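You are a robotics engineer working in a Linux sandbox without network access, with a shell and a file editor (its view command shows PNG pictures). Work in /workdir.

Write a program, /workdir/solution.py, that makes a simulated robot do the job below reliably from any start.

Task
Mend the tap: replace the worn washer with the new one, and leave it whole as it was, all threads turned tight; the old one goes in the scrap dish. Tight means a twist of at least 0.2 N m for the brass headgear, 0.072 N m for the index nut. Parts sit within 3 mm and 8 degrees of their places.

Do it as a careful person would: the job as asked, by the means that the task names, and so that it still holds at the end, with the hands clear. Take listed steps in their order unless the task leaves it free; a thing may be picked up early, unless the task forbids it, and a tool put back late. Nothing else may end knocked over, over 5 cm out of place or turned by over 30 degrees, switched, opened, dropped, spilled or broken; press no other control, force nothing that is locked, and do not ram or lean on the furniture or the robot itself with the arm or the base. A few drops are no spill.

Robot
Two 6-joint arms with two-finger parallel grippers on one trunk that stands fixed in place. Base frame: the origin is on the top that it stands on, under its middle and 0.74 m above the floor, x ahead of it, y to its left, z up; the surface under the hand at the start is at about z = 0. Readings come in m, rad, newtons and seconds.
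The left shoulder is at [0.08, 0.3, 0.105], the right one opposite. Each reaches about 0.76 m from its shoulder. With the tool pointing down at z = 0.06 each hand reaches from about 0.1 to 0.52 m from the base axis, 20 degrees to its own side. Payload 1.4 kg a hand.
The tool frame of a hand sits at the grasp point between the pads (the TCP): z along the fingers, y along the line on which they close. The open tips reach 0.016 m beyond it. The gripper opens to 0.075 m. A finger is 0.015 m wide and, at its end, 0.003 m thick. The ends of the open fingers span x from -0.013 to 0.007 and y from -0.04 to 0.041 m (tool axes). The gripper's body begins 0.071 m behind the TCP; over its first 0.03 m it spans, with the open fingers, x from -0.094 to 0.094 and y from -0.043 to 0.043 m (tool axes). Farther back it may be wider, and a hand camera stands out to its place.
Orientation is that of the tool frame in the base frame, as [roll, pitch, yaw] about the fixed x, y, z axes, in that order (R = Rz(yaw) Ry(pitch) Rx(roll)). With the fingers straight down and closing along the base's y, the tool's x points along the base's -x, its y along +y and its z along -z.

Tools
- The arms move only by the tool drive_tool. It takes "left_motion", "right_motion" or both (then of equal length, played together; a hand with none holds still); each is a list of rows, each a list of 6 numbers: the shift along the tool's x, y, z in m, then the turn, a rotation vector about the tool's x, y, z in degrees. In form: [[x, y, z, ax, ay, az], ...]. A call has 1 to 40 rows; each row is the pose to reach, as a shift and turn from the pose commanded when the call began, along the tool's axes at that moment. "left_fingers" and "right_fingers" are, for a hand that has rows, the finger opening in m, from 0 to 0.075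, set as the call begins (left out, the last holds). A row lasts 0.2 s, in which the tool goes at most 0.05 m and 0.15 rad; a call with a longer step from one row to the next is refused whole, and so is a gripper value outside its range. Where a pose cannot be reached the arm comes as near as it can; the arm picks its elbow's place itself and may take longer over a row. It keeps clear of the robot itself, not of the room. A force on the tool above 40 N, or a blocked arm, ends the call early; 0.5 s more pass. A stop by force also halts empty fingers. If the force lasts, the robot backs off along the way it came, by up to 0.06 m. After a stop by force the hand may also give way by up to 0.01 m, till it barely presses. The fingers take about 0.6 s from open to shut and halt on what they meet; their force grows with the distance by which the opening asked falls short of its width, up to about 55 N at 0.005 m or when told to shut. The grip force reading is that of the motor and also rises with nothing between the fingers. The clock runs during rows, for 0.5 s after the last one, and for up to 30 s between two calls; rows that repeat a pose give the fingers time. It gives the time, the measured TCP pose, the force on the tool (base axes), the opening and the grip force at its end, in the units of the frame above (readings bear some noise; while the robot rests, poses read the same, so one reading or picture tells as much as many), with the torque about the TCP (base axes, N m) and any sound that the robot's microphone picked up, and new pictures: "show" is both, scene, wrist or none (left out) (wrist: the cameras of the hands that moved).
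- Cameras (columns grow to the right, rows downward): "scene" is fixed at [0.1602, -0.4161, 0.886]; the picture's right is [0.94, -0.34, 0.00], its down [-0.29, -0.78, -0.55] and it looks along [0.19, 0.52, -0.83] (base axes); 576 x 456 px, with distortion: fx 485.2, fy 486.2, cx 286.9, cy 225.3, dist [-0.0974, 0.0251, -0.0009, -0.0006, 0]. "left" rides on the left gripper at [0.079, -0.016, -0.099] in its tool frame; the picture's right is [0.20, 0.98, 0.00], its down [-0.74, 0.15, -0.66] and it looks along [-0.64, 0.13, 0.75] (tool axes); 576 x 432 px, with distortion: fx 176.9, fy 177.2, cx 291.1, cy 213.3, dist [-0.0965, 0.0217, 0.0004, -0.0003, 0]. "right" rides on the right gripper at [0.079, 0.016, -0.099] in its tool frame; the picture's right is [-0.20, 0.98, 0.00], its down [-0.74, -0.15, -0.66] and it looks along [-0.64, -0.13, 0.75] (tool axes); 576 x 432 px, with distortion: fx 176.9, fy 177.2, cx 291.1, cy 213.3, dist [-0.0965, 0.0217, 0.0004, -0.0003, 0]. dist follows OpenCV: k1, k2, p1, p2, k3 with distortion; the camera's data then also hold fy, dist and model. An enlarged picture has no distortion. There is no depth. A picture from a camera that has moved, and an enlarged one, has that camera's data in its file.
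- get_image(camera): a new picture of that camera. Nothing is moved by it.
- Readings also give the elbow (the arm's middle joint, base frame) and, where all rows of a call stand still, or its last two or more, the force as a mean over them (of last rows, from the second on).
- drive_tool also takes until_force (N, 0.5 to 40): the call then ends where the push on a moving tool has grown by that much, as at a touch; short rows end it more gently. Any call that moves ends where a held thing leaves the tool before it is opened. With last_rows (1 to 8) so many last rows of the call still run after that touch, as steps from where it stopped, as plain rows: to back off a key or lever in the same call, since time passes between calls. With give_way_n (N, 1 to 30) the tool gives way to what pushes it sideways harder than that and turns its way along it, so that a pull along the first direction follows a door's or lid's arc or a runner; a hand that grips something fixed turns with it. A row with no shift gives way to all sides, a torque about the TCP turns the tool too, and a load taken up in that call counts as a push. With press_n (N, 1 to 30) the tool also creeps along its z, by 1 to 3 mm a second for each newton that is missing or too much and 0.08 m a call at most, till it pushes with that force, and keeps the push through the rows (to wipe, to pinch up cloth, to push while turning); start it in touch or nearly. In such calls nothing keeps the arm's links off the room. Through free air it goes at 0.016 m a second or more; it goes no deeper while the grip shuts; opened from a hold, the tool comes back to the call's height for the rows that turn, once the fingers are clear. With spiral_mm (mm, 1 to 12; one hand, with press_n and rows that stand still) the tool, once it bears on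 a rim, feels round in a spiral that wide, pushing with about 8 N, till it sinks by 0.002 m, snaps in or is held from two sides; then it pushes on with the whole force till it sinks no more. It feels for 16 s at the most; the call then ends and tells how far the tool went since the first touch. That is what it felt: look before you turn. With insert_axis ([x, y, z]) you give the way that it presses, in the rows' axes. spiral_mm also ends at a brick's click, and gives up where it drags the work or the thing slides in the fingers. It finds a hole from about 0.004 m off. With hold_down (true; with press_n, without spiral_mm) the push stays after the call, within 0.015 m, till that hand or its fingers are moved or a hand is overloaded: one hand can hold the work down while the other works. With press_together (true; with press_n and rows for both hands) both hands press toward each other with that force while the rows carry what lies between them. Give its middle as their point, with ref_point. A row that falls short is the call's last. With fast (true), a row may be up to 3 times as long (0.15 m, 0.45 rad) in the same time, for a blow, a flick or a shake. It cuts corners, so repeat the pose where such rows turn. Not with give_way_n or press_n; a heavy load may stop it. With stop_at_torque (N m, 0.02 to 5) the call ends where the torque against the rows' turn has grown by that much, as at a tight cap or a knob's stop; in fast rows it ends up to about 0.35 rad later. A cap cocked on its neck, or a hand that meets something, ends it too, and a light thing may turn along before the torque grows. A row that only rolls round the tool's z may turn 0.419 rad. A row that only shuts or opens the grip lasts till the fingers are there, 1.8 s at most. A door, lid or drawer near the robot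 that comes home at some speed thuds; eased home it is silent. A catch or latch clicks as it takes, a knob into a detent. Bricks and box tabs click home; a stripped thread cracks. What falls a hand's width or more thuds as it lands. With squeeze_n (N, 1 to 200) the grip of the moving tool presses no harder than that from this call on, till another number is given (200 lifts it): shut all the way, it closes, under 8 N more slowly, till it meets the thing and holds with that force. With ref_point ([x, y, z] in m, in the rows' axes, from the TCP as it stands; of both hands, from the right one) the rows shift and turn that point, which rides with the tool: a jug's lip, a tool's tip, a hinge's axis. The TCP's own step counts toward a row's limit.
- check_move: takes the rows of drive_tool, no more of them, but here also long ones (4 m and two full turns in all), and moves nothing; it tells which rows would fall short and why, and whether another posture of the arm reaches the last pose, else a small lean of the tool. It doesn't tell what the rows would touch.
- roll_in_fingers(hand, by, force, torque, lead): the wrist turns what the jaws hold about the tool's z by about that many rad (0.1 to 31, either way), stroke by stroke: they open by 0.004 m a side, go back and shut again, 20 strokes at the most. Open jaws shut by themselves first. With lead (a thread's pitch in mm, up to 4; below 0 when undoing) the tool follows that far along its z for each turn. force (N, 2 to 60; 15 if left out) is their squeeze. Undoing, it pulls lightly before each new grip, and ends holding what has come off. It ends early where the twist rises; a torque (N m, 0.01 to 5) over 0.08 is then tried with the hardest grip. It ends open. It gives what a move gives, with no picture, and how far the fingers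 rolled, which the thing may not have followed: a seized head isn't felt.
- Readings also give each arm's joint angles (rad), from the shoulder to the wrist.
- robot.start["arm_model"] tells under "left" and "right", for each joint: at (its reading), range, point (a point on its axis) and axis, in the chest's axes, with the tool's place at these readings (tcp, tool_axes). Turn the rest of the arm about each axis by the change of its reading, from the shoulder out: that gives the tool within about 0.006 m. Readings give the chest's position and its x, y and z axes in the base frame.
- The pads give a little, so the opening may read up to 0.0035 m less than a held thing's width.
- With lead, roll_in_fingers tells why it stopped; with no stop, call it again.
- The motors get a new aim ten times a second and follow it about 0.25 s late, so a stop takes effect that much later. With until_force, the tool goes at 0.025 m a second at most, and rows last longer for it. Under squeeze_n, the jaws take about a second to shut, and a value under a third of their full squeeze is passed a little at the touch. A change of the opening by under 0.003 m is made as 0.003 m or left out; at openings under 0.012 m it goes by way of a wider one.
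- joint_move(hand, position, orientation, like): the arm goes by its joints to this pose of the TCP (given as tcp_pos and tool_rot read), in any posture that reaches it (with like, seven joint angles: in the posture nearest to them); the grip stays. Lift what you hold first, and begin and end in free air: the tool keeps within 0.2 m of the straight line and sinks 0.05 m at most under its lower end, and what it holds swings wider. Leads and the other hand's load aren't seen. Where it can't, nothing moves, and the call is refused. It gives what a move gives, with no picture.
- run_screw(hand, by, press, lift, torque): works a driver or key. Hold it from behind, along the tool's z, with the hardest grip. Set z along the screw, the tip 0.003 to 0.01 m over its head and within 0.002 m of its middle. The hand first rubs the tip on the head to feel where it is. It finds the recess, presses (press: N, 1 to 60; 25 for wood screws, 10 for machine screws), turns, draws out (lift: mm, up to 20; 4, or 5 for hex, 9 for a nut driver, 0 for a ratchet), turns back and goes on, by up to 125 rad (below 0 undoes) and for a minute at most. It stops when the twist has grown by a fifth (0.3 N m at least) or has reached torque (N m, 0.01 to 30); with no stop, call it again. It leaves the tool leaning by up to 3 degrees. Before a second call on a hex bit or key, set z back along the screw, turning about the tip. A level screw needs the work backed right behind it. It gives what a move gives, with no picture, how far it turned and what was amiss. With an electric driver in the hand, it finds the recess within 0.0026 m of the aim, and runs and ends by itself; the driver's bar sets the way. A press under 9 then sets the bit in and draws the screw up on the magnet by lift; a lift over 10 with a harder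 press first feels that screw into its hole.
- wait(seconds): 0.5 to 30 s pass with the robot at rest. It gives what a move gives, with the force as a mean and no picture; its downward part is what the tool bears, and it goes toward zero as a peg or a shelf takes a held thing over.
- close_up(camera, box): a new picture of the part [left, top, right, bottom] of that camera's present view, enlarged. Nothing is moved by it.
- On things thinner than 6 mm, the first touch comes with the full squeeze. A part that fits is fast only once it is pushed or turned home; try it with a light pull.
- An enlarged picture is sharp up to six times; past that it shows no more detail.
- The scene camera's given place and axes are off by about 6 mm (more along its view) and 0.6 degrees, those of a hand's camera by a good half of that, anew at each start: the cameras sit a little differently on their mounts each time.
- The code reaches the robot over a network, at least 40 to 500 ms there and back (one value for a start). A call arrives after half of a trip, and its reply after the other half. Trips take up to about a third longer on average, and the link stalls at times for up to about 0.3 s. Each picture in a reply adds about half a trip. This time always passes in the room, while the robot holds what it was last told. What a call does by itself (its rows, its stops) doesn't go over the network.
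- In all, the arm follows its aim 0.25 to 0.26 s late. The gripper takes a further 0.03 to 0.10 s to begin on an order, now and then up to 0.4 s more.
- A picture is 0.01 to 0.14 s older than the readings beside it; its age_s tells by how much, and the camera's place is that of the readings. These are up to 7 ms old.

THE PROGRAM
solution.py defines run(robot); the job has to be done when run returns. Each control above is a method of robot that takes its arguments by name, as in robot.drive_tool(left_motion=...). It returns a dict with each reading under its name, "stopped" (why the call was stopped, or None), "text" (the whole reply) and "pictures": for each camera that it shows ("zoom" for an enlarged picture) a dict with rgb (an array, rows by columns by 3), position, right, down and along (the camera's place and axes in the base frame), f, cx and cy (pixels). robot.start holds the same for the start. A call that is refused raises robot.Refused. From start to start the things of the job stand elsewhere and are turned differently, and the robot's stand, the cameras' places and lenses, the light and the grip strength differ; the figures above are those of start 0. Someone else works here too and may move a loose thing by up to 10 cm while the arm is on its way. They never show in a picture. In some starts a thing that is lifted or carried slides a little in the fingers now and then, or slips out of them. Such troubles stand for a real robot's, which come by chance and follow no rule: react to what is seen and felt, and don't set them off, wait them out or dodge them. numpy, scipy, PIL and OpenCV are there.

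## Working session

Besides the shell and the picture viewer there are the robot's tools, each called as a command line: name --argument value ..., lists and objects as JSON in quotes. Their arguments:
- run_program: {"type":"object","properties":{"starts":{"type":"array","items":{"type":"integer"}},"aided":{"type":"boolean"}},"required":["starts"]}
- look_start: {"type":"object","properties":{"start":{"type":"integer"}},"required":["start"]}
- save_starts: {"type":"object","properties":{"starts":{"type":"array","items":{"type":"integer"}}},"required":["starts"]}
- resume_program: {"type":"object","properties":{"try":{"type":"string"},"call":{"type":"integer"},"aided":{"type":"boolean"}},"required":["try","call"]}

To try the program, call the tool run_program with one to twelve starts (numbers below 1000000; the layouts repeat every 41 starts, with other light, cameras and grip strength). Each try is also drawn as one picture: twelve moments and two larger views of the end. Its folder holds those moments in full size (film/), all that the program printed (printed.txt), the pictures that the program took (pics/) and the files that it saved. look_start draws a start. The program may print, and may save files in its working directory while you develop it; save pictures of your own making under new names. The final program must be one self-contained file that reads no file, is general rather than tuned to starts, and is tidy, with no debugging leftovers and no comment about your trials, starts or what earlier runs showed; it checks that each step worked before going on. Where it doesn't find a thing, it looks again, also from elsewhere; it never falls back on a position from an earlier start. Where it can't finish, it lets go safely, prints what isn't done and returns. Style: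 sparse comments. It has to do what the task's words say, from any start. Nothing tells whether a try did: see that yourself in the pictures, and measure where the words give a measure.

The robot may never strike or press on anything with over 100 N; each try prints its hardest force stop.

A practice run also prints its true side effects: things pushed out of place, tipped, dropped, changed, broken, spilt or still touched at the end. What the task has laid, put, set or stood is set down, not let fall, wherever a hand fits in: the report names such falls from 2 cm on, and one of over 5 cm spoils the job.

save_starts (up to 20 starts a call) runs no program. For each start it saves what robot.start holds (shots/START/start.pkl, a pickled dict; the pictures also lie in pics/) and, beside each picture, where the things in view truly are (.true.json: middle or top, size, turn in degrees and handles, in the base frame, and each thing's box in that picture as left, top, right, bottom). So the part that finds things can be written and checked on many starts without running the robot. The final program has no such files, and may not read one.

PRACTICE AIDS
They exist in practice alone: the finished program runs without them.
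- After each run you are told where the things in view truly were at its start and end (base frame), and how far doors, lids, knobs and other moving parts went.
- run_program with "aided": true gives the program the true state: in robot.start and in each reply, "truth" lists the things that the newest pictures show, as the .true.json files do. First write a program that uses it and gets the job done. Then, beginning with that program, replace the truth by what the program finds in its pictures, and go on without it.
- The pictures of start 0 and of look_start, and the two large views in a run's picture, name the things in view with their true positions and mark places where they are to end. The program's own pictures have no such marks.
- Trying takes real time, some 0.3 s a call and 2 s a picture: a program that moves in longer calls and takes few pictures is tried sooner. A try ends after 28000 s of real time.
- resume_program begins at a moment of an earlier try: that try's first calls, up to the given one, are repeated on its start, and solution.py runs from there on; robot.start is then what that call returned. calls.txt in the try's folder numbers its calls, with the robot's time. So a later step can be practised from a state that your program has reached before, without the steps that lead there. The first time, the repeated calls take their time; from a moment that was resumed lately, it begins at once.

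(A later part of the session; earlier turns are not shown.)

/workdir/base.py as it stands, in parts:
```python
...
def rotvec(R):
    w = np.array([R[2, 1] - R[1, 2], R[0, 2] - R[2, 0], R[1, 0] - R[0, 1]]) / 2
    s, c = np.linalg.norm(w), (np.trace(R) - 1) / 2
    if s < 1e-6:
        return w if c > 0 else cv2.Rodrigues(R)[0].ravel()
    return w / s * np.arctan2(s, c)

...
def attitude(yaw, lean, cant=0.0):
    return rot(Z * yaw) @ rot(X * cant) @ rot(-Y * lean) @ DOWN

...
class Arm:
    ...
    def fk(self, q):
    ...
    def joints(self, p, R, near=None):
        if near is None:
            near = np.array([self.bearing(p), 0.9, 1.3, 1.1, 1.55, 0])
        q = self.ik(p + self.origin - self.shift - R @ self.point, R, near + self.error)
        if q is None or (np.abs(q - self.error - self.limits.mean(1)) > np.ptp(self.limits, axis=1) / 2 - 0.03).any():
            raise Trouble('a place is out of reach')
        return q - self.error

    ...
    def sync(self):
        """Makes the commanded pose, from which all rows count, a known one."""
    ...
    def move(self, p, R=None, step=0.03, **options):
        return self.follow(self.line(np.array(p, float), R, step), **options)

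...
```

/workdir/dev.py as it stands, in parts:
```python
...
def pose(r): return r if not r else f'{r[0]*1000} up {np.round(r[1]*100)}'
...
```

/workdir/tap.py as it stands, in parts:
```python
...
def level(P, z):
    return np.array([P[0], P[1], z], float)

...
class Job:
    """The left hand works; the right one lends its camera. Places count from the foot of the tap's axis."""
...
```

```bash
cd /workdir; for n in 132 134 135; do d=runs/048_start$n; echo == $d; tail -n 22 $d/dev.txt | grep -v "stand_back\|== fetch" | cut -c1-190; done; echo; grep -v " look \|stand_back\|== fetch" runs/048_start131/dev.txt | cut -c1-170 | sed -n 3,60p
```

```text
== runs/048_start132
75 == unscrew None t 191
77 look p [40.  55.1 98.3] yaw -42 tilt 15.2 side -0.1 gap 18.6 Tz 0.02
81 !! TIPPED headgear [-32 102  29] y-80 t84
84 confirm top of the tap None -0.0 headgear [-32 102  29] y-80 t84
84 == top_parked False t 0
87 look p [ 37.3  57.2 166. ] yaw -8 tilt 15.2 side -0.3 gap 34.5 Tz 0.01
89 spot top of the tap None 0.091 headgear [-32 102  29] y-80 t84
93 look p [ -0.8 -99.1 164.3] yaw -37 tilt 14.6 side 0.4 gap 34.5 Tz 0.03
93 spot top of the tap None 0.091 headgear [-32 102  29] y-80 t84
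95 look p [ -0.1 100.  165.2] yaw 0 tilt 15.3 side -0.5 gap 34.5 Tz 0.01
98 look p [  9.7 101.4 164.5] yaw -34 tilt 15.0 side -0.2 gap 34.5 Tz 0.01
99 confirm top of the tap [  9.3 104.1  21.1] up [-99.  -7.  15.] 0.207 headgear [-32 102  29] y-80 t84
99 spot top of the tap [  9.3 104.1  21.1] up [-99.  -7.  15.] 0.207 headgear [-32 102  29] y-80 t84
99 stance [-70.4  98.6  33.1] 3.813838796102254
101   ## left hand out of reach, approached as far as the arm can: row 3 (row 3: the arm would meet the robot's body; short by 0.019 m and 0.0 rad)
103   ## left hand out of reach, approached as far as the arm can: row 1 (row 1: the arm would meet the robot's body; short by 0.022 m and 0.035 rad)
105   ## left hand out of reach, approached as far as the arm can: row 1 (row 1: the arm would meet the robot's body; short by 0.022 m and 0.035 rad)
108 END headgear [-32 102  29] y-80 t84 | handle [-52 101  31] y-80 t84 | nut [-70 100  33] y-80 t84 | new [  -1 -104   29] y12 t0 | worn [ 0  0 65] y-90 t0 | seal [ 0  0 69] y-90 t0 | dish 
== runs/048_start134
36   ## stops so far: 1, the hardest at 41 N
37   ## stops so far: 2, the hardest at 41 N
37   ## stopped in row 6 (left hand): the force on the tool passed its limit at 40 N (the readings are from after the stop); the commanded pose is now the measured one
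38   ## stops so far: 2, the hardest at 41 N
39   ## stops so far: 3, the hardest at 41 N
39   ## stopped in row 6 (left hand): the force on the tool passed its limit at 40 N (the readings are from after the stop); the commanded pose is now the measured one
40   ## stops so far: 3, the hardest at 41 N
40 stance [ -20. -150.    9.] 45.0
41   ## stops so far: 3, the hardest at 41 N
42   ## stops so far: 3, the hardest at 41 N
43   ## stops so far: 3, the hardest at 41 N
44   ## stops so far: 3, the hardest at 41 N
45   ## stops so far: 3, the hardest at 41 N
46   ## stops so far: 3, the hardest at 41 N
47   ## stops so far: 3, the hardest at 41 N
47 set down [ -20. -150.    9.] p [ -45.7 -159.5   43.4] yaw -9 tilt 65.5 side 3.3 gap 25.6 Tz -0.34
48   ## stops so far: 3, the hardest at 41 N
49   ## stops so far: 3, the hardest at 41 N
49 END headgear [  0   0 100] y-90 t0 | handle [  0   0 121] y-90 t0 | nut [  0   0 139] y-90 t0 | new [ -55 -161   16] y114 t100 | dish [  0 175  20] y-90 t0
== runs/048_start135
155   ## stops so far: 1, the hardest at 50 N
156   ## stops so far: 1, the hardest at 50 N
156 stance [ -20. -150.    9.] -105.00000000000001
157   ## left hand out of reach, approached as far as the arm can: row 2 (row 2: the arm would meet the other arm; short by 0.007 m and 0.105 rad)
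157   ## stops so far: 1, the hardest at 50 N
158   ## stops so far: 1, the hardest at 50 N
159   ## left hand out of reach, approached as far as the arm can: row 2 (row 2: the arm would meet the other arm; short by 0.007 m and 0.105 rad)
159   ## stops so far: 1, the hardest at 50 N
160   ## stops so far: 1, the hardest at 50 N
161   ## left hand out of reach, approached as far as the arm can: row 2 (row 2: the arm would meet the other arm; short by 0.007 m and 0.105 rad)
161   ## stops so far: 1, the hardest at 50 N
162   ## stops so far: 1, the hardest at 50 N
163   ## heard: thud
163   ## stops so far: 1, the hardest at 50 N
164   ## left hand out of reach, approached as far as the arm can: row 2 (row 2: the arm would meet the other arm; short by 0.01 m and 0.017 rad)
164   ## the left forearm leant on something, up to 4 N
164   ## stops so far: 1, the hardest at 50 N
165   ## stops so far: 1, the hardest at 50 N
165 END headgear [  1   0 100] y-71 t0 | handle [  1   0 121] y-70 t0 | nut [  1   0 139] y-70 t0 | new [ -24 -106   16] y115 t100 | dish [  0 175  20] y-90 t0

14 spot new washer [  53.8 -107.4    9. ] up [  0.   0. 100.] 0.171 new [  53 -108   29] y-152 t0
14 stance [  53.8 -107.4   39.5] 0.0
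19 confirm new washer [  54.1 -108.     9. ] up [  0.   0. 100.] 0.334 new [  53 -108   29] y-152 t0
25 reach [  54.1 -108.    39.5] p [  53.9 -108.4   40.1] yaw -39 tilt 15.2 side -0.2 gap 26.1 Tz 0.01
26 grip True p [  54.  -108.3   40.1] yaw -39 tilt 15.2 side -0.2 gap 6.6 Tz 0.00 40.0
34 !! TIPPED new [ -60 -134   16] y-43 t100
36 == washer_seated False t 63
43 confirm new washer [ -72.2 -147.3   19.3] up [ 66.  73. -17.] 0.293 new [ -60 -134   16] y-43 t100
43 spot new washer [ -72.2 -147.3   19.3] up [ 66.  73. -17.] 0.293 new [ -60 -134   16] y-43 t100
43 stance [ -52.  -124.9   14.2] 98.0037825565039
46   ## stops so far: 1, the hardest at 42 N
46   ## stopped in row 6 (left hand): the force on the tool passed its limit at 42 N (the readings are from after the stop); the commanded pose is now the measured one
47   ## stops so far: 1, the hardest at 42 N
49 confirm new washer [ -73.2 -147.9   21. ] up [ 65.  72. -24.] 0.29 new [ -60 -134   16] y-43 t100
50   ## stops so far: 2, the hardest at 46 N
50   ## stopped in row 6 (left hand): the force on the tool passed its limit at 46 N (the readings are from after the stop); the commanded pose is now the measured one
51   ## stops so far: 2, the hardest at 46 N
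51 reach None p [ -39.4 -125.9  124. ] yaw 51 tilt -36.2 side -1.3 gap 25.7 Tz 0.00
52   ## stops so far: 2, the hardest at 46 N
52 take_lying p [ -39.5 -125.8  124.1] yaw 51 tilt -36.2 side -1.3 gap 25.7 Tz 0.02
53   ## stops so far: 2, the hardest at 46 N
54   ## stops so far: 2, the hardest at 46 N
57   ## stops so far: 2, the hardest at 46 N
59 confirm new washer [ -73.  -147.6   22.7] up [ 66.  68. -32.] 0.26 new [ -60 -134   16] y-43 t100
59 spot new washer [ -73.  -147.6   22.7] up [ 66.  68. -32.] 0.26 new [ -60 -134   16] y-43 t100
59 stance [ -52.9 -126.8   13.1] 96.26677868314468
60   ## stops so far: 2, the hardest at 46 N
61   ## stops so far: 2, the hardest at 46 N
62   ## stops so far: 2, the hardest at 46 N
64 confirm new washer [ -72.8 -148.    21. ] up [ 65.  72. -24.] 0.292 new [ -60 -134   16] y-43 t100
65   ## stops so far: 2, the hardest at 46 N
65 reach None p [ -48.9 -125.1   77. ] yaw 47 tilt -11.9 side -2.7 gap 25.7 Tz 0.05
66   ## stops so far: 2, the hardest at 46 N
66 take_lying p [ -49.3 -125.4   77.1] yaw 47 tilt -12.3 side -2.8 gap 25.7 Tz 0.07
67   ## stops so far: 2, the hardest at 46 N
68   ## stops so far: 2, the hardest at 46 N
71   ## stops so far: 2, the hardest at 46 N
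73 confirm new washer [ -72.9 -148.6   19.3] up [ 66.  73. -17.] 0.265 new [ -60 -134   16] y-43 t100
73 spot new washer [ -72.9 -148.6   19.3] up [ 66.  73. -17.] 0.265 new [ -60 -134   16] y-43 t100
73 stance [ -52.7 -126.3   14.2] 98.20205994045422
74   ## stops so far: 2, the hardest at 46 N
75   ## stops so far: 2, the hardest at 46 N
76   ## stops so far: 2, the hardest at 46 N
78 confirm new washer [ -73.1 -147.8   21. ] up [ 65.  72. -24.] 0.296 new [ -60 -134   16] y-43 t100
79   ## stops so far: 3, the hardest at 46 N
79   ## stopped in row 4 (left hand): the arm was blocked (hand on something outside); the commanded pose is now the measured one
80   ## stops so far: 3, the hardest at 46 N
80 reach None p [ -43.4 -123.6  107.7] yaw 51 tilt -23.2 side -2.5 gap 25.7 Tz -0.01
81   ## stops so far: 3, the hardest at 46 N
81 take_lying p [ -43.4 -123.6  107.8] yaw 51 tilt -23.2 side -2.5 gap 25.7 Tz 0.03
82   ## stops so far: 3, the hardest at 46 N
83   ## stops so far: 3, the hardest at 46 N
86   ## stops so far: 3, the hardest at 46 N
88 confirm new washer [ -72.9 -148.7   19.3] up [ 66.  73. -17.] 0.262 new [ -60 -135   16] y-43 t100
88 spot new washer [ -72.9 -148.7   19.3] up [ 66.  73. -17.] 0.262 new [ -60 -135   16] y-43 t100
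88 stance [ -52.7 -126.4   14.2] 98.21107150536443
89   ## stops so far: 3, the hardest at 46 N
90   ## stops so far: 3, the hardest at 46 N
```

```bash
cd /workdir; cat > solution.py <<'EOF'
import sys; sys.path.insert(0,'/workdir')
from tap import *
def run(robot):
    J=Job(robot); hand=J.hand; hand.sync()
    hand.move(level(hand.pose()[0],0.2),attitude(0,0.26))
    def ask(p,R):
        try: q=hand.joints(np.array(p),R)
        except Trouble: return print(p,'no ik')
        (p0,R0,_),(p1,R1,_)=hand.fk(hand.aim),hand.fk(q)
        r=robot.check_move(left_motion=[np.r_[R0.T@(p1-p0),np.degrees(rotvec(R0.T@R1))].tolist()])
        print(p,np.round(q,2),{k:v for k,v in r.items() if k!='pictures'})
    ask([0.255,0.3,0.033],attitude(0,0.75))
    ask([0.255,0.3,0.033],attitude(0,0.5))
    ask([0.255,0.3,0.033],attitude(0,0.26))
    ask([0.355,-0.05,0.04],attitude(-2.7,-0.8))
    ask([0.355,-0.15,0.04],attitude(-0.9,0.26))
    ask([0.324,-0.024,0.033],attitude(-2.75,-1.04))
    ask([0.255,0.075,0.033],attitude(-0.9,0.8))
EOF
```

```text
(no output)
```

run_program --starts '[0]' --aided true

```text
start 0: the program ran to its end; ended at 5 s after 8 calls; force stops 0; side effects: wash shorts is still touched; picture: runs/049_start0/film.png
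truly, at the start (base frame, m): new washer middle [0.433, -0.032, 0.029], turned -34.0 degrees; brass headgear middle [0.375, 0.1, 0.1], turned -90.0 degrees; chrome shroud middle [0.375, 0.1, 0.086], turned -90.0 degrees; cross handle middle [0.375, 0.1, 0.121], turned -90.0 degrees; marker ring middle [0.375, 0.1, 0.129], turned -90.0 degrees; index nut middle [0.375, 0.1, 0.139], turned -90.0 degrees; tap scrap top [0.375, 0.275, 0.013], turned -90.0 degrees; red shorts middle [0.411, -0.294, 0.033], its own corners (two of the hem, then the upper outer ends) [[0.363, -0.284, 0.001], [0.369, -0.402, 0.001], [0.478, -0.414, 0.005], [0.504, -0.266, 0.003]], the middle of its top edge [0.433, -0.371, 0.001], 18% lying open; scrap dish middle [0.375, 0.275, 0.02], turned -90.0 degrees; spare tap body middle [0.358, 0.1, 0.039], turned -90.0 degrees; tap mending board middle [0.345, 0.1, 0.005], turned -90.0 degrees; teal t-shirt middle [0.419, 0.525, 0.035], its own corners (two of the hem, then the upper outer ends) [[0.338, 0.53, 0.002], [0.414, 0.548, 0.001], [0.435, 0.427, 0.001], [0.358, 0.598, 0.003]], the middle of its top edge [0.511, 0.472, 0.002], 17% lying open; tea towel middle [0.722, -0.261, 0.191], its own corners [[0.856, -0.25, 0.088], [0.611, -0.25, 0.066], [0.593, -0.272, 0.082], [0.833, -0.266, 0.065]], 10% lying open; tap leaflet middle [0.673, 0.097, 0.133], turned -91.0 degrees; tea towel middle [0.784, -0.259, -0.104], its own corners [[0.927, -0.249, -0.205], [0.661, -0.246, -0.229], [0.642, -0.265, -0.205], [0.913, -0.268, -0.225]], 10% lying open
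truly, at the end (base frame, m): new washer middle [0.433, -0.032, 0.029], turned -34.0 degrees; brass headgear middle [0.375, 0.1, 0.1], turned -90.0 degrees; chrome shroud middle [0.375, 0.1, 0.086], turned -90.0 degrees; cross handle middle [0.375, 0.1, 0.121], turned -90.0 degrees; marker ring middle [0.375, 0.1, 0.129], turned -90.0 degrees; index nut middle [0.375, 0.1, 0.139], turned -90.0 degrees; tap scrap top [0.375, 0.275, 0.013], turned -90.0 degrees; red shorts middle [0.411, -0.294, 0.033], its own corners (two of the hem, then the upper outer ends) [[0.363, -0.284, 0.001], [0.369, -0.402, 0.001], [0.478, -0.414, 0.005], [0.504, -0.266, 0.003]], the middle of its top edge [0.433, -0.371, 0.001], 18% lying open; scrap dish middle [0.375, 0.275, 0.02], turned -90.0 degrees; spare tap body middle [0.358, 0.1, 0.039], turned -90.0 degrees; tap mending board middle [0.345, 0.1, 0.005], turned -90.0 degrees; teal t-shirt middle [0.419, 0.525, 0.035], its own corners (two of the hem, then the upper outer ends) [[0.338, 0.53, 0.002], [0.414, 0.548, 0.001], [0.435, 0.427, 0.001], [0.358, 0.598, 0.003]], the middle of its top edge [0.511, 0.472, 0.002], 17% lying open; tea towel middle [0.722, -0.261, 0.191], its own corners [[0.856, -0.25, 0.088], [0.611, -0.25, 0.066], [0.593, -0.272, 0.082], [0.833, -0.266, 0.065]], 10% lying open; tap leaflet middle [0.673, 0.097, 0.133], turned -91.0 degrees; tea towel middle [0.784, -0.259, -0.104], its own corners [[0.927, -0.249, -0.205], [0.661, -0.246, -0.229], [0.642, -0.265, -0.205], [0.913, -0.268, -0.225]], 10% lying open
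: [0.375, 0.1, 0.086], 'size': [0.045, 0.044, 0.037], 'yaw': -90.0, 'tilt': 0, 'foot_top_z': [0.068, 0.105]}, {'name': 'cross handle', 'centre': [0.375, 0.1, 0.121], 'size': [0.057, 0.057, 0.012], 'yaw': -90.0, 'tilt': 0, 'foot_top_z': [0.115, 0.127]}, {'name': 'marker ring', 'centre': [0.375, 0.1, 0.129], 'size': [0.022, 0.021, 0.005], 'yaw': -90.0, 'tilt': 0, 'foot_top_z': [0.127, 0.132]}, {'name': 'index nut', 'centre': [0.375, 0.1, 0.139], 'size': [0.02, 0.02, 0.014], 'yaw': -90.0, 'tilt': 0, 'foot_top_z': [0.132, 0.146]}, {'name': 'tap scrap', 'top': [0.375, 0.275, 0.013], 'size': [0.094, 0.084], 'yaw': -90.0}, {'name': 'red shorts', 'centre': [0.411, -0.294, 0.033], 'corners': [[0.466, -0.195, 0.002], [0.322, -0.233, 0.042], [0.366, -0.416, 0.002], [0.531, -0.362, 0.011]], 'top_z': 0.116, 'own_corners': [[0.363, -0.284, 0.001], [0.369, -0.402, 0.001], [0.478, -0.414, 0.005], [0.504, -0.266, 0.003]], 'lies_open': 0.18, 'neck': [0.433, -0.371, 0.001]}, {'name': 'scrap dish', 'centre': [0.375, 0.275, 0.02], 'size': [0.1, 0.09, 0.022], 'yaw': -90.0, 'tilt': 0, 'foot_top_z': [0.009, 0.031]}, {'name': 'spare tap body', 'centre': [0.358, 0.1, 0.039], 'size': [0.15, 0.154, 0.06], 'yaw': -90.0, 'tilt': 0, 'foot_top_z': [0.009, 0.069]}, {'name': 'tap mending board', 'centre': [0.345, 0.1, 0.005], 'size': [0.5, 0.27, 0.009], 'yaw': -90.0, 'tilt': 0, 'foot_top_z': [0.0, 0.009]}, {'name': 'teal t-shirt', 'centre': [0.419, 0.525, 0.035], 'corners': [[0.457, 0.61, 0.01], [0.31, 0.593, 0.004], [0.391, 0.425, 0.006], [0.521, 0.462, 0.007]], 'top_z': 0.128, 'own_corners': [[0.338, 0.53, 0.002], [0.414, 0.548, 0.001], [0.435, 0.427, 0.001], [0.358, 0.598, 0.003]], 'lies_open': 0.17, 'neck': [0.511, 0.472, 0.002]}, {'name': 'tea towel', 'centre': [0.722, -0.261, 0.191], 'corners': [[0.858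, -0.251, 0.112], [0.594, -0.248, 0.311], [0.59, -0.276, 0.157], [0.839, -0.274, 0.31]], 'top_z': 0.316, 'own_corners': [[0.856, -0.25, 0.088], [0.611, -0.25, 0.066], [0.593, -0.272, 0.082], [0.833, -0.266, 0.065]], 'lies_open': 0.1}, {'name': 'tap leaflet', 'centre': [0.673, 0.097, 0.133], 'size': [0.42, 0.193, 0.265], 'yaw': -91.0, 'tilt': 0, 'foot_top_z': [0.0, 0.265]}, {'name': 'tea towel', 'centre': [0.784, -0.259, -0.104], 'corners': [[0.93, -0.248, -0.158], [0.644, -0.247, 0.009], [0.64, -0.27, -0.111], [0.913, -0.272, -0.011]], 'top_z': 0.015, 'own_corners': [[0.927, -0.249, -0.205], [0.661, -0.246, -0.229], [0.642, -0.265, -0.205], [0.913, -0.268, -0.225]], 'lies_open': 0.1}]}
```

```bash
cd /workdir && ls && wc -l base.py tap.py && cat build.py && grep -o "'text': '[^']*'" runs/049_start0/printed.txt | cut -c1-600 | head -20
```

```text
__pycache__
ba.py
ba2.py
base.py
base_v1.py
base_v2.py
base_v3.py
base_v4.py
base_v5.py
base_v6.py
base_v7.py
build.py
collect.py
core.py
dev.py
dev1.py
dev2.py
dev3.py
dev4.py
dev5.py
dev6.py
dev7.py
dev8.py
dev9.py
devkit.py
harness.py
job.py
kin.py
last.sh
mk.sh
mont.py
moved.py
old
pics
pics_of.py
rp.py
runs
scen.txt
shots
solution.py
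solution_v3.py
solution_v6.py
start0
t1.py
t10.py
t11.py
t12.py
t13.py
t14.py
t15.py
t16.py
t17.py
t18.py
t19.py
t2.py
t20.py
t21.py
t22.py
t23.py
t24.py
t25.py
t26.py
t27.py
t28.py
t3.py
t4.py
t5.py
t6.py
t7.py
t8.py
t9.py
t_col.py
t_find.py
t_h.py
tab.py
tap.py
tap_v1.py
tap_v2.py
tap_v3.py
tap_v4.py
tap_v5.py
tap_v6.py
tap_v7.py
views
vis.py
vv.py
  481 base.py
  937 tap.py
 1418 total
"""Joins base.py and tap.py into the one file solution.py, without the lines that serve the logging."""
import re
b, t = open('/workdir/base.py').read(), open('/workdir/tap.py').read()
t = t.replace('from base import *\n\n', '')
s = b + '\n' + t
s = re.sub(r'^ +self\.(scores|best) = .*\n', '', s, flags=re.M)
s = re.sub(r'^ *SCORES.*\n', '', s, flags=re.M)
s = re.sub(r'\n+(?=(def|class) )', '\n\n\n', s)
open('/workdir/solution.py', 'w').write(s)
'text': 'every row is in reach'
'text': 'every row is in reach'
'text': 'every row is in reach'
'text': 'every row is in reach'
```

```bash
cd /workdir && cat base.py
```

```text
from collections import namedtuple
from itertools import product

import cv2
import numpy as np
from scipy.ndimage import gaussian_filter1d
from scipy.spatial.transform import Rotation

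X, Y, Z = np.eye(3)
DOWN = np.diag([-1.0, 1.0, -1.0])
JOINTS = [0, 1, 3, 4, 5, 6]
TIP = np.array([0.0, 0.0, 0.016])
TILT = np.radians(15)
LEAST_BEND = 0.58  # of the elbow: near full stretch the hand strays from its readings
STIFFNESS = np.array([80, 90, 80, 15, 15, 10])
GREEN = np.float32([115, 142, 115])
BOARD = dict(x=-0.03, half=(0.133, 0.248), top=0.009)
PLATE = dict(half=(0.06, 0.075), top=0.023, round=0.0015)

class Trouble(Exception):
    pass

class Lost(Trouble):
    pass

def wrap(a, period=2 * np.pi):
    return (a + period / 2) % period - period / 2

def unit(v):
    return v / np.linalg.norm(v, axis=-1, keepdims=True)

def rot(v):
    return cv2.Rodrigues(np.asarray(v, float).reshape(3, 1))[0]

def rotvec(R):
    w = np.array([R[2, 1] - R[1, 2], R[0, 2] - R[2, 0], R[1, 0] - R[0, 1]]) / 2
    s, c = np.linalg.norm(w), (np.trace(R) - 1) / 2
    if s < 1e-6:
        return w if c > 0 else cv2.Rodrigues(R)[0].ravel()
    return w / s * np.arctan2(s, c)

def square(M):
    U, _, V = np.linalg.svd(np.array(M, float))
    return U @ V

def attitude(yaw, lean, cant=0.0):
    return rot(Z * yaw) @ rot(X * cant) @ rot(-Y * lean) @ DOWN

class View:
    def __init__(self, pic):
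        self.rgb = np.asarray(pic['rgb'])
        self.c = np.array(pic['position'], float)
        self.R = square(np.array([pic['right'], pic['down'], pic['along']]).T)
        self.f = np.array([pic['f'], pic.get('fy', pic['f'])])
        self.pp = np.array([pic['cx'], pic['cy']])
        self.dist = pic.get('dist')
        self.h, self.w = self.rgb.shape[:2]

    def at(self, c, R):
        v = object.__new__(View)
        v.__dict__.update(self.__dict__, c=c, R=R)
        return v

    def px(self, P):
        d = (P - self.c) @ self.R
        xy = d[..., :2] / np.maximum(d[..., 2:], 1e-3)
        if self.dist is not None:
            k1, k2, p1, p2, _ = self.dist
            x, y = xy[..., 0], xy[..., 1]
            r = x * x + y * y
            g = 1 + k1 * r + k2 * r * r
            xy = np.stack([x * g + 2 * p1 * x * y + p2 * (r + 2 * x * x),
                           y * g + p1 * (r + 2 * y * y) + 2 * p2 * x * y], -1)
        return xy * self.f + self.pp

    def ray(self, uv):
        xy = (np.array(uv, float) - self.pp) / self.f
        if self.dist is not None:
            xy = cv2.undistortPoints(xy.reshape(-1, 1, 2), np.eye(3), np.array(self.dist, float)).reshape(xy.shape)
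        return unit(np.concatenate([xy, np.ones(xy.shape[:-1] + (1,))], -1) @ self.R.T)

    def on_level(self, uv, z):
        r = self.ray(uv)
        return self.c + r * ((z - self.c[2]) / r[..., 2:])

    def inside(self, uv, margin=3):
        return (uv > margin).all(-1) & (uv < [self.w - 1 - margin, self.h - 1 - margin]).all(-1)

def sample(F, uv):
    uv = np.asarray(uv, np.float32)
    shape = uv.shape[:-1] + F.shape[2:]
    if not uv.size:
        return np.zeros(shape, np.float32)
    uv = uv.reshape(-1, *uv.shape[-2:])
    return cv2.remap(F, uv[..., 0].copy(), uv[..., 1].copy(), cv2.INTER_LINEAR, borderMode=cv2.BORDER_REPLICATE).reshape(shape)

def scan(F, uv, n, reach, sigma=1.0):
    s = np.arange(-reach - 3, reach + 3.01, 0.5)
    profile = sample(F, uv[:, None] + s[None, :, None] * n[:, None])
    g = gaussian_filter1d(profile, sigma * 2, axis=1, order=1, mode='nearest') * 2
    if g.ndim == 3:
        g = np.linalg.norm(g, axis=2)
    k, i = g[:, 6:-6].argmax(1) + 6, np.arange(len(uv))
    a, b, c = g[i, k - 1], g[i, k], g[i, k + 1]
    return s[k] + 0.25 * np.clip((a - c) / np.minimum(a - 2 * b + c, -1e-9), -2, 2), b * ((b >= a) & (b >= c))

def board_colour(view, placed=True):
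    """The green of the board, taken from where it should show or, if its place is not known, from everywhere."""
    I = cv2.GaussianBlur(view.rgb.astype(np.float32), (0, 0), 1) + 4
    if placed:
        x, y = (np.arange(-half, half, 0.006) for half in BOARD['half'])
        uv = view.px((x[:, None, None] + BOARD['x']) * X + y[None, :, None] * Y + Z * BOARD['top'])
        I = sample(I, uv)[view.inside(uv)]
    r, g, b = np.log(I).reshape(-1, 3).T
    green = (np.abs(2 * g - r - b - 0.44) < (0.22 if placed else 0.17)) & (np.abs(b - r) < 0.28) & (g > np.log(40))
    return np.median(I.reshape(-1, 3)[green], 0) if green.sum() > 50 else GREEN

def balanced(view, blur=0.8):
    return (cv2.GaussianBlur(view.rgb.astype(np.float32), (0, 0), blur) + 4) / view.board

def tints(I):
    L = np.log(I)
    return L[..., 0] - L[..., 1], L[..., 2] - L[..., 1]

def greenness(I):
    a, b = tints(I)
    return np.exp(-(a * a + b * b) / (2 * 0.15 ** 2))

def is_red(I):
    a, b = tints(I)
    return (a > 0.9) & (b > -0.3)

def is_blue(I):
    a, b = tints(I)
    return (b - a > 0.5) & (b > 0.4)

def is_brass(I):
    a, b = tints(I)
    return (b < -0.45) & (a > 0.2)

def is_dull(I):
    a, b = tints(I)
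    return (np.abs(a - 0.38) < 0.23) & (np.abs(b + 0.07) < 0.19) & (I[..., 1] < 0.85)

def blobs(mask, least):
    n, labels, stats, _ = cv2.connectedComponentsWithStats(mask.astype(np.uint8))
    return [labels == k for k in np.argsort(-stats[:, 4]) if k and stats[k, 4] >= least]

def find_bench(view):
    """Where the green board with the plate on it shows best, and how well."""
    return max((match_bench(view, colour) for colour in (board_colour(view, False), GREEN)), key=lambda found: found[1])

def match_bench(view, colour):
    view.board = colour
    step = 0.004
    x, y = np.arange(-0.1, 0.85, step), np.arange(-0.8, 0.8, step)
    uv = view.px(x[:, None, None] * X + y[None, :, None] * Y + Z * 0.012)
    green = np.float32(sample(greenness(balanced(view)), uv) * view.inside(uv))
    u, w = np.meshgrid(np.arange(-50, 51) * step, np.arange(-72, 73) * step, indexing='ij')
    beyond = np.maximum(np.abs(u - BOARD['x']) - BOARD['half'][0], np.abs(w) - BOARD['half'][1])
    pattern = np.where(beyond < 0, 1, -1.0 * (beyond < 0.035))
    pattern[(np.abs(u) < PLATE['half'][0]) & (np.abs(w) < PLATE['half'][1])] = -3
    score = cv2.filter2D(green, -1, np.float32(pattern), borderType=cv2.BORDER_CONSTANT) / (pattern > 0).sum()
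    i, j = np.unravel_index(score.argmax(), score.shape)
    return np.array([x[i], y[j], 0]), score[i, j]

def bench_edges(c):
    P, N, T, kind = [], [], [], []
    for axis, sign in [(0, 1), (0, -1), (1, 1), (1, -1)]:
        n, t = np.eye(3)[axis] * sign, np.eye(3)[1 - axis]
        half, rho = PLATE['half'], PLATE['round']
        beyond = c @ n - half[axis]
        e = n * (half[axis] - rho) + Z * (BOARD['top'] + rho if beyond > 0 else PLATE['top'] - rho)
        m = unit(np.cross(t, e - c))
        m *= np.sign(m @ n)
        P.append(e + m * rho + np.linspace(-1, 1, 40)[:, None] * (half[1 - axis] - 0.004) * t)
        N += [m] * 40
        kind += [2 if beyond > 0 else 0] * 40
        half = BOARD['half']
        e = X * BOARD['x'] + Z * BOARD['top'] + n * half[axis]
        P.append(e + np.linspace(-1, 1, 100)[:, None] * (half[1 - axis] - 0.006) * t)
        N += [-n] * 100
        kind += [1] * 100
        T += [t] * 140
    return np.concatenate(P), np.array(N), np.array(T), np.array(kind)

def edge_normals(v, P, N, T):
    uv = v.px(P)
    t = unit(v.px(P + T * 1e-4) - uv + 1e-12)
    n = np.stack([t[:, 1], -t[:, 0]], 1)
    n *= np.sign(((v.px(P + N * 1e-4) - uv) * n).sum(1))[:, None]
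    return uv, n, v.inside(uv) & (unit(P - v.c) @ v.R[:, 2] > 0.3)

def fit_bench(v, first=None):
    """The camera's pose at which the edges of plate and board fit; `first` is the reading, if that is far off."""
    rough, first = first is not None, first or v
    v.board = board_colour(v)
    I = balanced(v)
    F = [I[..., 1] - 0.66 * I[..., 2], I[..., 1] - 0.82 * I[..., 0]]
    for reach in [10] * rough + [10, 6, 4] + [3] * rough + [2, 2]:
        P, N, T, kind = bench_edges(v.c)
        uv, n, ok = edge_normals(v, P, N, T)
        ok &= kind < 2
        P, kind, uv, n = P[ok], kind[ok], uv[ok], n[ok]
        offset, strength = np.zeros((2, len(P)))
        for k in set(kind):
            offset[kind == k], strength[kind == k] = scan(F[k], uv[kind == k], n[kind == k], reach)
        e = uv + n * offset[:, None]
        out, ins = np.log(sample(I, e + n * 4)), np.log(sample(I, e - n * 4))
        good = (strength > 0.015) & (np.abs(out[:, 1] - out[:, 0]) < 0.15) & (np.abs(out[:, 1] - out[:, 2]) < 0.17)
        good &= np.where(kind == 0, ins[:, 2] - ins[:, 1], ins[:, 0] - ins[:, 1]) > 0.15
        P, n, e = P[good], n[good], e[good]
        for _ in range(3):
            def residual(x):
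                return ((v.at(v.c + x[:3], rot(x[3:]) @ v.R).px(P) - e) * n).sum(1)
            r = residual(np.zeros(6))
            J = np.array([(residual(d * 1e-5) - r) / 1e-5 for d in np.eye(6)]).T
            w = 1 / (1 + (r / (reach * 0.25)) ** 2)
            prior = np.repeat([1e3, 30] if rough else [3e4, 700], 3)
            moved = np.r_[v.c - first.c, rotvec(v.R @ first.R.T)]
            H = J.T @ (J * w[:, None]) + np.diag(prior)
            x = -np.linalg.solve(H, J.T @ (w * r) + prior * moved)
            v = v.at(v.c + x[:3], rot(x[3:]) @ v.R)
    v.support = np.bincount(kind[good][np.abs(r) < 0.7], minlength=2)
    v.visible = np.bincount(kind, minlength=2)
    return v

def seek_bench(v):
    """Like fit_bench, for a camera that may be turned by up to about 15 degrees from its reading."""
    v.board = board_colour(v)
    green = cv2.GaussianBlur(np.float32(greenness(balanced(v))), (0, 0), 2.5)
    P, N, T, _ = (a[::4] for a in bench_edges(v.c))
    d = unit(P - v.c)
    n = unit(np.cross(T, d))
    n *= np.sign((n * N).sum(1))[:, None] * 0.025
    turns = np.radians(list(product(range(-15, 16), range(-15, 16), range(-12, 13, 3))))
    Q = v.R @ Rotation.from_rotvec(turns).as_matrix() @ v.R.T
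    outer, inner = (v.px(v.c + (d + side * n) @ Q) for side in (1, -1))
    shown = v.inside(outer, 0) & v.inside(inner, 0) & (d @ v.R[:, 2] > 0.3)
    score, fits = ((sample(green, outer) - sample(green, inner)) * shown).sum(1), []
    for _ in range(4):
        k = score.argmax()
        fits.append(fit_bench(v.at(v.c, Q[k] @ v.R), v))
        score[np.linalg.norm(turns - turns[k], axis=1) < 0.07] = -np.inf
    best = max(fits, key=lambda fit: fit.support.sum())
    return best if best.support.sum() >= 130 and (best.support >= 0.4 * best.visible).all() else None

class Arm:
    def __init__(self, robot, side):
        self.robot, self.side = robot, side
        start = robot.start
        model, chest = start['arm_model'][side], np.array(start['chest position'])
        self.zero, self.limits = np.array(model['at'])[JOINTS], np.array(model['range'])[JOINTS]
        self.limits[2, 0] = LEAST_BEND
        self.points, self.axes = np.array(model['point'])[JOINTS] + chest, unit(np.array(model['axis'])[JOINTS])
        self.tool = (np.array(model['tcp']) + chest, square(np.array(model['tool_axes']).T))
        self.lag = np.array([[8, 19, 11, 18, 17, 14], [-8, -24, -18, -18, -17, -15]]) * 1e-3
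        self.kick = np.abs(self.lag) * 1.5
        self.error = np.zeros(6)
        self.point, self.held, self.board = TIP, None, GREEN
        self.origin, self.shift = np.zeros((2, 3))
        self.take(start)
        self.aim = self.q
        self.lens = View(start['pictures'][side])
        p, R = self.read
        self.mount = (R.T @ (self.lens.c - p), R.T @ self.lens.R)

    def fk(self, q):
        R, t, axes, points = np.eye(3), np.zeros(3), [], []
        for a, p, d in zip(self.axes, self.points, q - self.zero):
            axes.append(R @ a)
            points.append(R @ p + t)
            Q = rot(a * d)
            t, R = t + R @ (p - Q @ p), R @ Q
        p, axes = R @ self.tool[0] + t, np.array(axes)
        return p, R @ self.tool[1], np.vstack([np.cross(axes, p - np.array(points)).T, axes.T])

    def ik(self, p, R, q):
        for _ in range(60):
            p0, R0, J = self.fk(q)
            e = np.r_[p - p0, rotvec(R @ R0.T)]
            if np.abs(e).max() < 1e-6:
                return wrap(q)
            d = np.linalg.solve(J.T @ J + 1e-7 * np.eye(6), J.T @ e)
            q = q + d * min(1, 0.3 / np.abs(d).max())
        return None

    def take(self, reply):
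        get = lambda key: np.array(reply[self.side + '_' + key])
        p, R = get('tcp_pos'), Rotation.from_euler('xyz', get('tool_rot')).as_matrix()
        self.angles = get('joint angles')
        q = self.angles[JOINTS]
        p0, R0, J = self.fk(q)
        w = np.array([1e4] * 3 + [2e3] * 3)
        A = np.vstack([J * w[:, None], np.eye(6) * 2500])
        self.q = q + np.linalg.lstsq(A, np.r_[np.r_[p - p0, rotvec(R @ R0.T)] * w, np.zeros(6)], rcond=None)[0]
        self.read = (p, R)
        self.gap, self.force, self.torque = float(get('finger_gap')), get('contact_force'), get('ft_torque')
        self.reply = reply
        return reply

    def pose(self, q=None):
        p, R, _ = self.fk((self.q if q is None else q) + self.error)
        return p + R @ self.point + self.shift - self.origin, R

    def joints(self, p, R, near=None):
        if near is None:
            near = np.array([self.bearing(p), 0.9, 1.3, 1.1, 1.55, 0])
        q = self.ik(p + self.origin - self.shift - R @ self.point, R, near + self.error)
        if q is None or (np.abs(q - self.error - self.limits.mean(1)) > np.ptp(self.limits, axis=1) / 2 - 0.03).any():
            raise Trouble('a place is out of reach')
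        return q - self.error

    def bearing(self, p):
        d = p + self.origin - self.points[0]
        return np.arctan2(d[1], d[0])

    def sync(self):
        """Makes the commanded pose, from which all rows count, a known one."""
        p, R = self.read
        self.aim = self.q
        try:
            self.take(self.robot.joint_move(hand=self.side, position=p.tolist(), like=self.angles.tolist(),
                                            orientation=Rotation.from_matrix(R).as_euler('xyz').tolist()))
        except self.robot.Refused:
            pass

    def send(self, aims, **options):
        steps, last = [], self.aim
        for q in aims:
            q = np.clip(q, self.limits[:, 0] + 0.02, self.limits[:, 1] - 0.02)
            (p0, R0, _), (p, R, _) = self.fk(last), self.fk(q)
            n = int(max(np.linalg.norm(p - p0) / 0.045, np.linalg.norm(rotvec(R0.T @ R)) / 0.14)) + 1
            steps += [last + (q - last) * (k + 1) / n for k in range(n)]
            last = q
        for k in range(0, len(steps), 40):
            p0, R0, _ = self.fk(self.aim)
            rows = []
            for q in steps[k:k + 40]:
                p, R, _ = self.fk(q)
                rows.append(np.r_[R0.T @ (p - p0), np.degrees(rotvec(R0.T @ R))].tolist())
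            reply = self.take(self.robot.drive_tool(**{self.side + '_motion': rows}, **options))
            self.aim = q
            halted = reply['stopped'] or 'out of reach' in reply['text']
            if halted:
                self.sync()
            if self.held and self.gap < 0.003:
                raise Lost(f'the {self.held.name} slipped out of the fingers')
            if halted:
                return False
        return True

    def sag(self, q):
        return self.held.weight * self.fk(q)[2][2] / STIFFNESS if self.held else 0

    def follow(self, path, hold=3, learn=True, relax=True, **options):
        middle = self.lag.mean(0)
        aims, last, lead = [], self.q, middle
        for q in path:
            d = q - last
            lead = np.where(d > 3e-4, self.lag[0], np.where(d < -3e-4, self.lag[1], lead))
            aims.append(q + lead + self.sag(q))
            last = q
        before = self.q
        arrived = self.send(aims + aims[-1:] * hold + [last + middle + self.sag(last)] * relax, **options)
        if learn and arrived:
            tail = last - ([before] + list(path))[max(0, len(path) - 4)]
            for j in range(6):
                if abs(tail[j]) > 0.012 and abs(last[j] - self.q[j]) < 0.02:
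                    self.lag[int(tail[j] < 0), j] += 0.4 * (last[j] - self.q[j])
        return arrived

    def levers(self, q):
        """How the steered point moves with each joint."""
        _, R, J = self.fk(q + self.error)
        return J[:3] + np.cross(J[3:].T, R @ self.point).T

    def line(self, p, R=None, step=0.03):
        """A way on which the steered point goes straight while the wrist turns evenly or, without R, stays stiff."""
        (p0, R0), goal = self.pose(), self.q if R is None else self.joints(p, R)
        turn = max(np.linalg.norm(rotvec(R0.T @ self.pose(goal)[1])), np.abs(goal - self.q)[3:].max())
        n, path = int(max(np.linalg.norm(p - p0) / step, turn / 0.11)) + 1, []
        for share in np.arange(1, n + 1) / n:
            q = self.q + (goal - self.q) * share
            for _ in range(3):
                J = self.levers(q)[:, :4]
                q[:4] += np.linalg.solve(J.T @ J + np.diag([1, 1, 1, 30]) * 1e-3, J.T @ (p0 + (p - p0) * share - self.pose(q)[0]))
            path.append(q)
        return path

    def move(self, p, R=None, step=0.03, **options):
        return self.follow(self.line(np.array(p, float), R, step), **options)

    def trim(self, p, side=0.0005, height=0.0006):
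        """Nudges three joints with short pulses, against their friction, till the steered point is at p.

        Gives up where something is in the way, which shows as the other joints yield. Tells if it came near."""
        use, others, first = [0, 1, 3], [2, 4, 5], self.q
        for _ in range(10):
            e = p - self.pose()[0]
            if np.hypot(*e[:2]) < side and abs(e[2]) < height or np.abs(self.q - first)[others].max() > 0.015:
                break
            J, want = self.levers(self.q)[:, use], np.zeros(6)
            want[use] = np.linalg.solve(J, e)
            want[use] *= np.abs(want[use]) * np.linalg.norm(J, axis=0) > np.array([side, height, side]) * 0.55
            way, before = (want < 0).astype(int), self.q
            rest = before + self.lag.mean(0) + self.sag(before)
            pulse = np.sign(want) * (self.kick[way, range(6)] + 1.2 * np.abs(want))
            self.send([rest + pulse] * 2 + [rest])
            short = (want - (self.q - before)) * np.sign(want)
            stuck = (want != 0) & (short > 0.7 * np.abs(want))
            self.kick[way, range(6)] += np.where(stuck, 0.1 * self.kick[way, range(6)], np.clip(0.6 * short, -0.004, 0.003))
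            self.kick = np.minimum(self.kick, 0.07)
        return np.linalg.norm(p - self.pose()[0]) < 0.006

    def lower(self, z, rows=4, **options):
        q = self.q.copy()
        for _ in range(3):
            q[1] += (z - self.pose(q)[0][2]) / self.levers(q)[2, 1]
        self.follow([self.q + (q - self.q) * (k + 1) / rows for k in range(rows)], **options)

    def above(self, p, R, height):
        q = self.joints(np.array(p, float), R)
        q[1] -= height / np.hypot(*(p + self.origin - self.points[1])[:2])
        return self.pose(q)

    def fingers(self, gap, rows=4, **options):
        self.send([self.aim] * rows, **{self.side + '_fingers': float(gap)}, **options)

    def camera(self, view=None):
        p, R = self.pose()
        view = (view or self.lens).at(p + R @ (self.mount[0] - self.point), R @ self.mount[1])
        view.board = self.board
        return view

    def picture(self, point=None, half=48):
        if point is None:
            return self.camera(View(self.robot.get_image(camera=self.side)['pictures'][self.side]))
        size = np.array([half, half * 0.75])
        uv = np.clip(self.camera().px(np.array(point, float)), size, [self.lens.w, self.lens.h] - size)
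        reply = self.robot.close_up(camera=self.side, box=[int(a) for a in np.r_[uv - size, uv + size]])
        return self.camera(View(reply['pictures']['zoom']))

    def correct(self, view):
        R = view.R @ self.mount[1].T
        tip = view.c - R @ (self.mount[0] - self.point)
        self.shift = np.zeros(3)
        w = np.array([1e3] * 3 + [200] * 3)
        for _ in range(2):
            p0, R0, J = self.fk(self.q + self.error)
            e = np.r_[tip + self.origin - R @ self.point - p0, rotvec(R @ R0.T)]
            A = np.vstack([J * w[:, None], np.eye(6) * 25])
            self.error = self.error + np.linalg.lstsq(A, np.r_[e * w, -self.error * 25], rcond=None)[0]
        self.shift = tip - self.pose()[0]

    def calibrate(self):
        p, R = self.pose()
        mark = p + R[:, 0] * 0.006
        v = self.picture(mark, 76)
        up = unit(np.cross(mark - v.c, R[:, 1]))
        up *= np.sign(up @ R[:, 2])
        across, along = np.arange(-0.018, 0.018, 1e-4), np.arange(0.014, -0.016, -1e-4)
        bright = cv2.GaussianBlur(v.rgb.max(2).astype(np.float32), (0, 0), 0.7)
        span, ends = self.gap + 0.0034, []
        for sign in (-1, 1):
            P = mark + (sign * span / 2 + across)[None, :, None] * R[:, 1] + along[:, None, None] * up
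            I = sample(bright, v.px(P))
            dark = I < (np.percentile(I[-40:], 10) + np.median(I[:40])) / 2
            labels = cv2.connectedComponents(dark.astype(np.uint8))[1]
            if not dark[-1].any():
                return False
            finger = labels == np.bincount(labels[-1][dark[-1]]).argmax()
            top = np.argmax(finger.sum(1) >= 15)
            if not 10 < top < 260 or finger[top + 20].sum() > 65:
                return False
            ends.append(P[top, 0] + R[:, 1] * np.nonzero(finger[top + 5:top + 20])[1].mean() * 1e-4)
        scale = span / np.linalg.norm(ends[1] - ends[0])
        if abs((ends[1] - ends[0]) @ up) > 0.002 or abs(scale - 1) > 0.14:
            return False
        self.mount = (self.mount[0] + R.T @ (mark - (np.mean(ends, 0) - v.c) * scale - v.c), self.mount[1])
        return True
```

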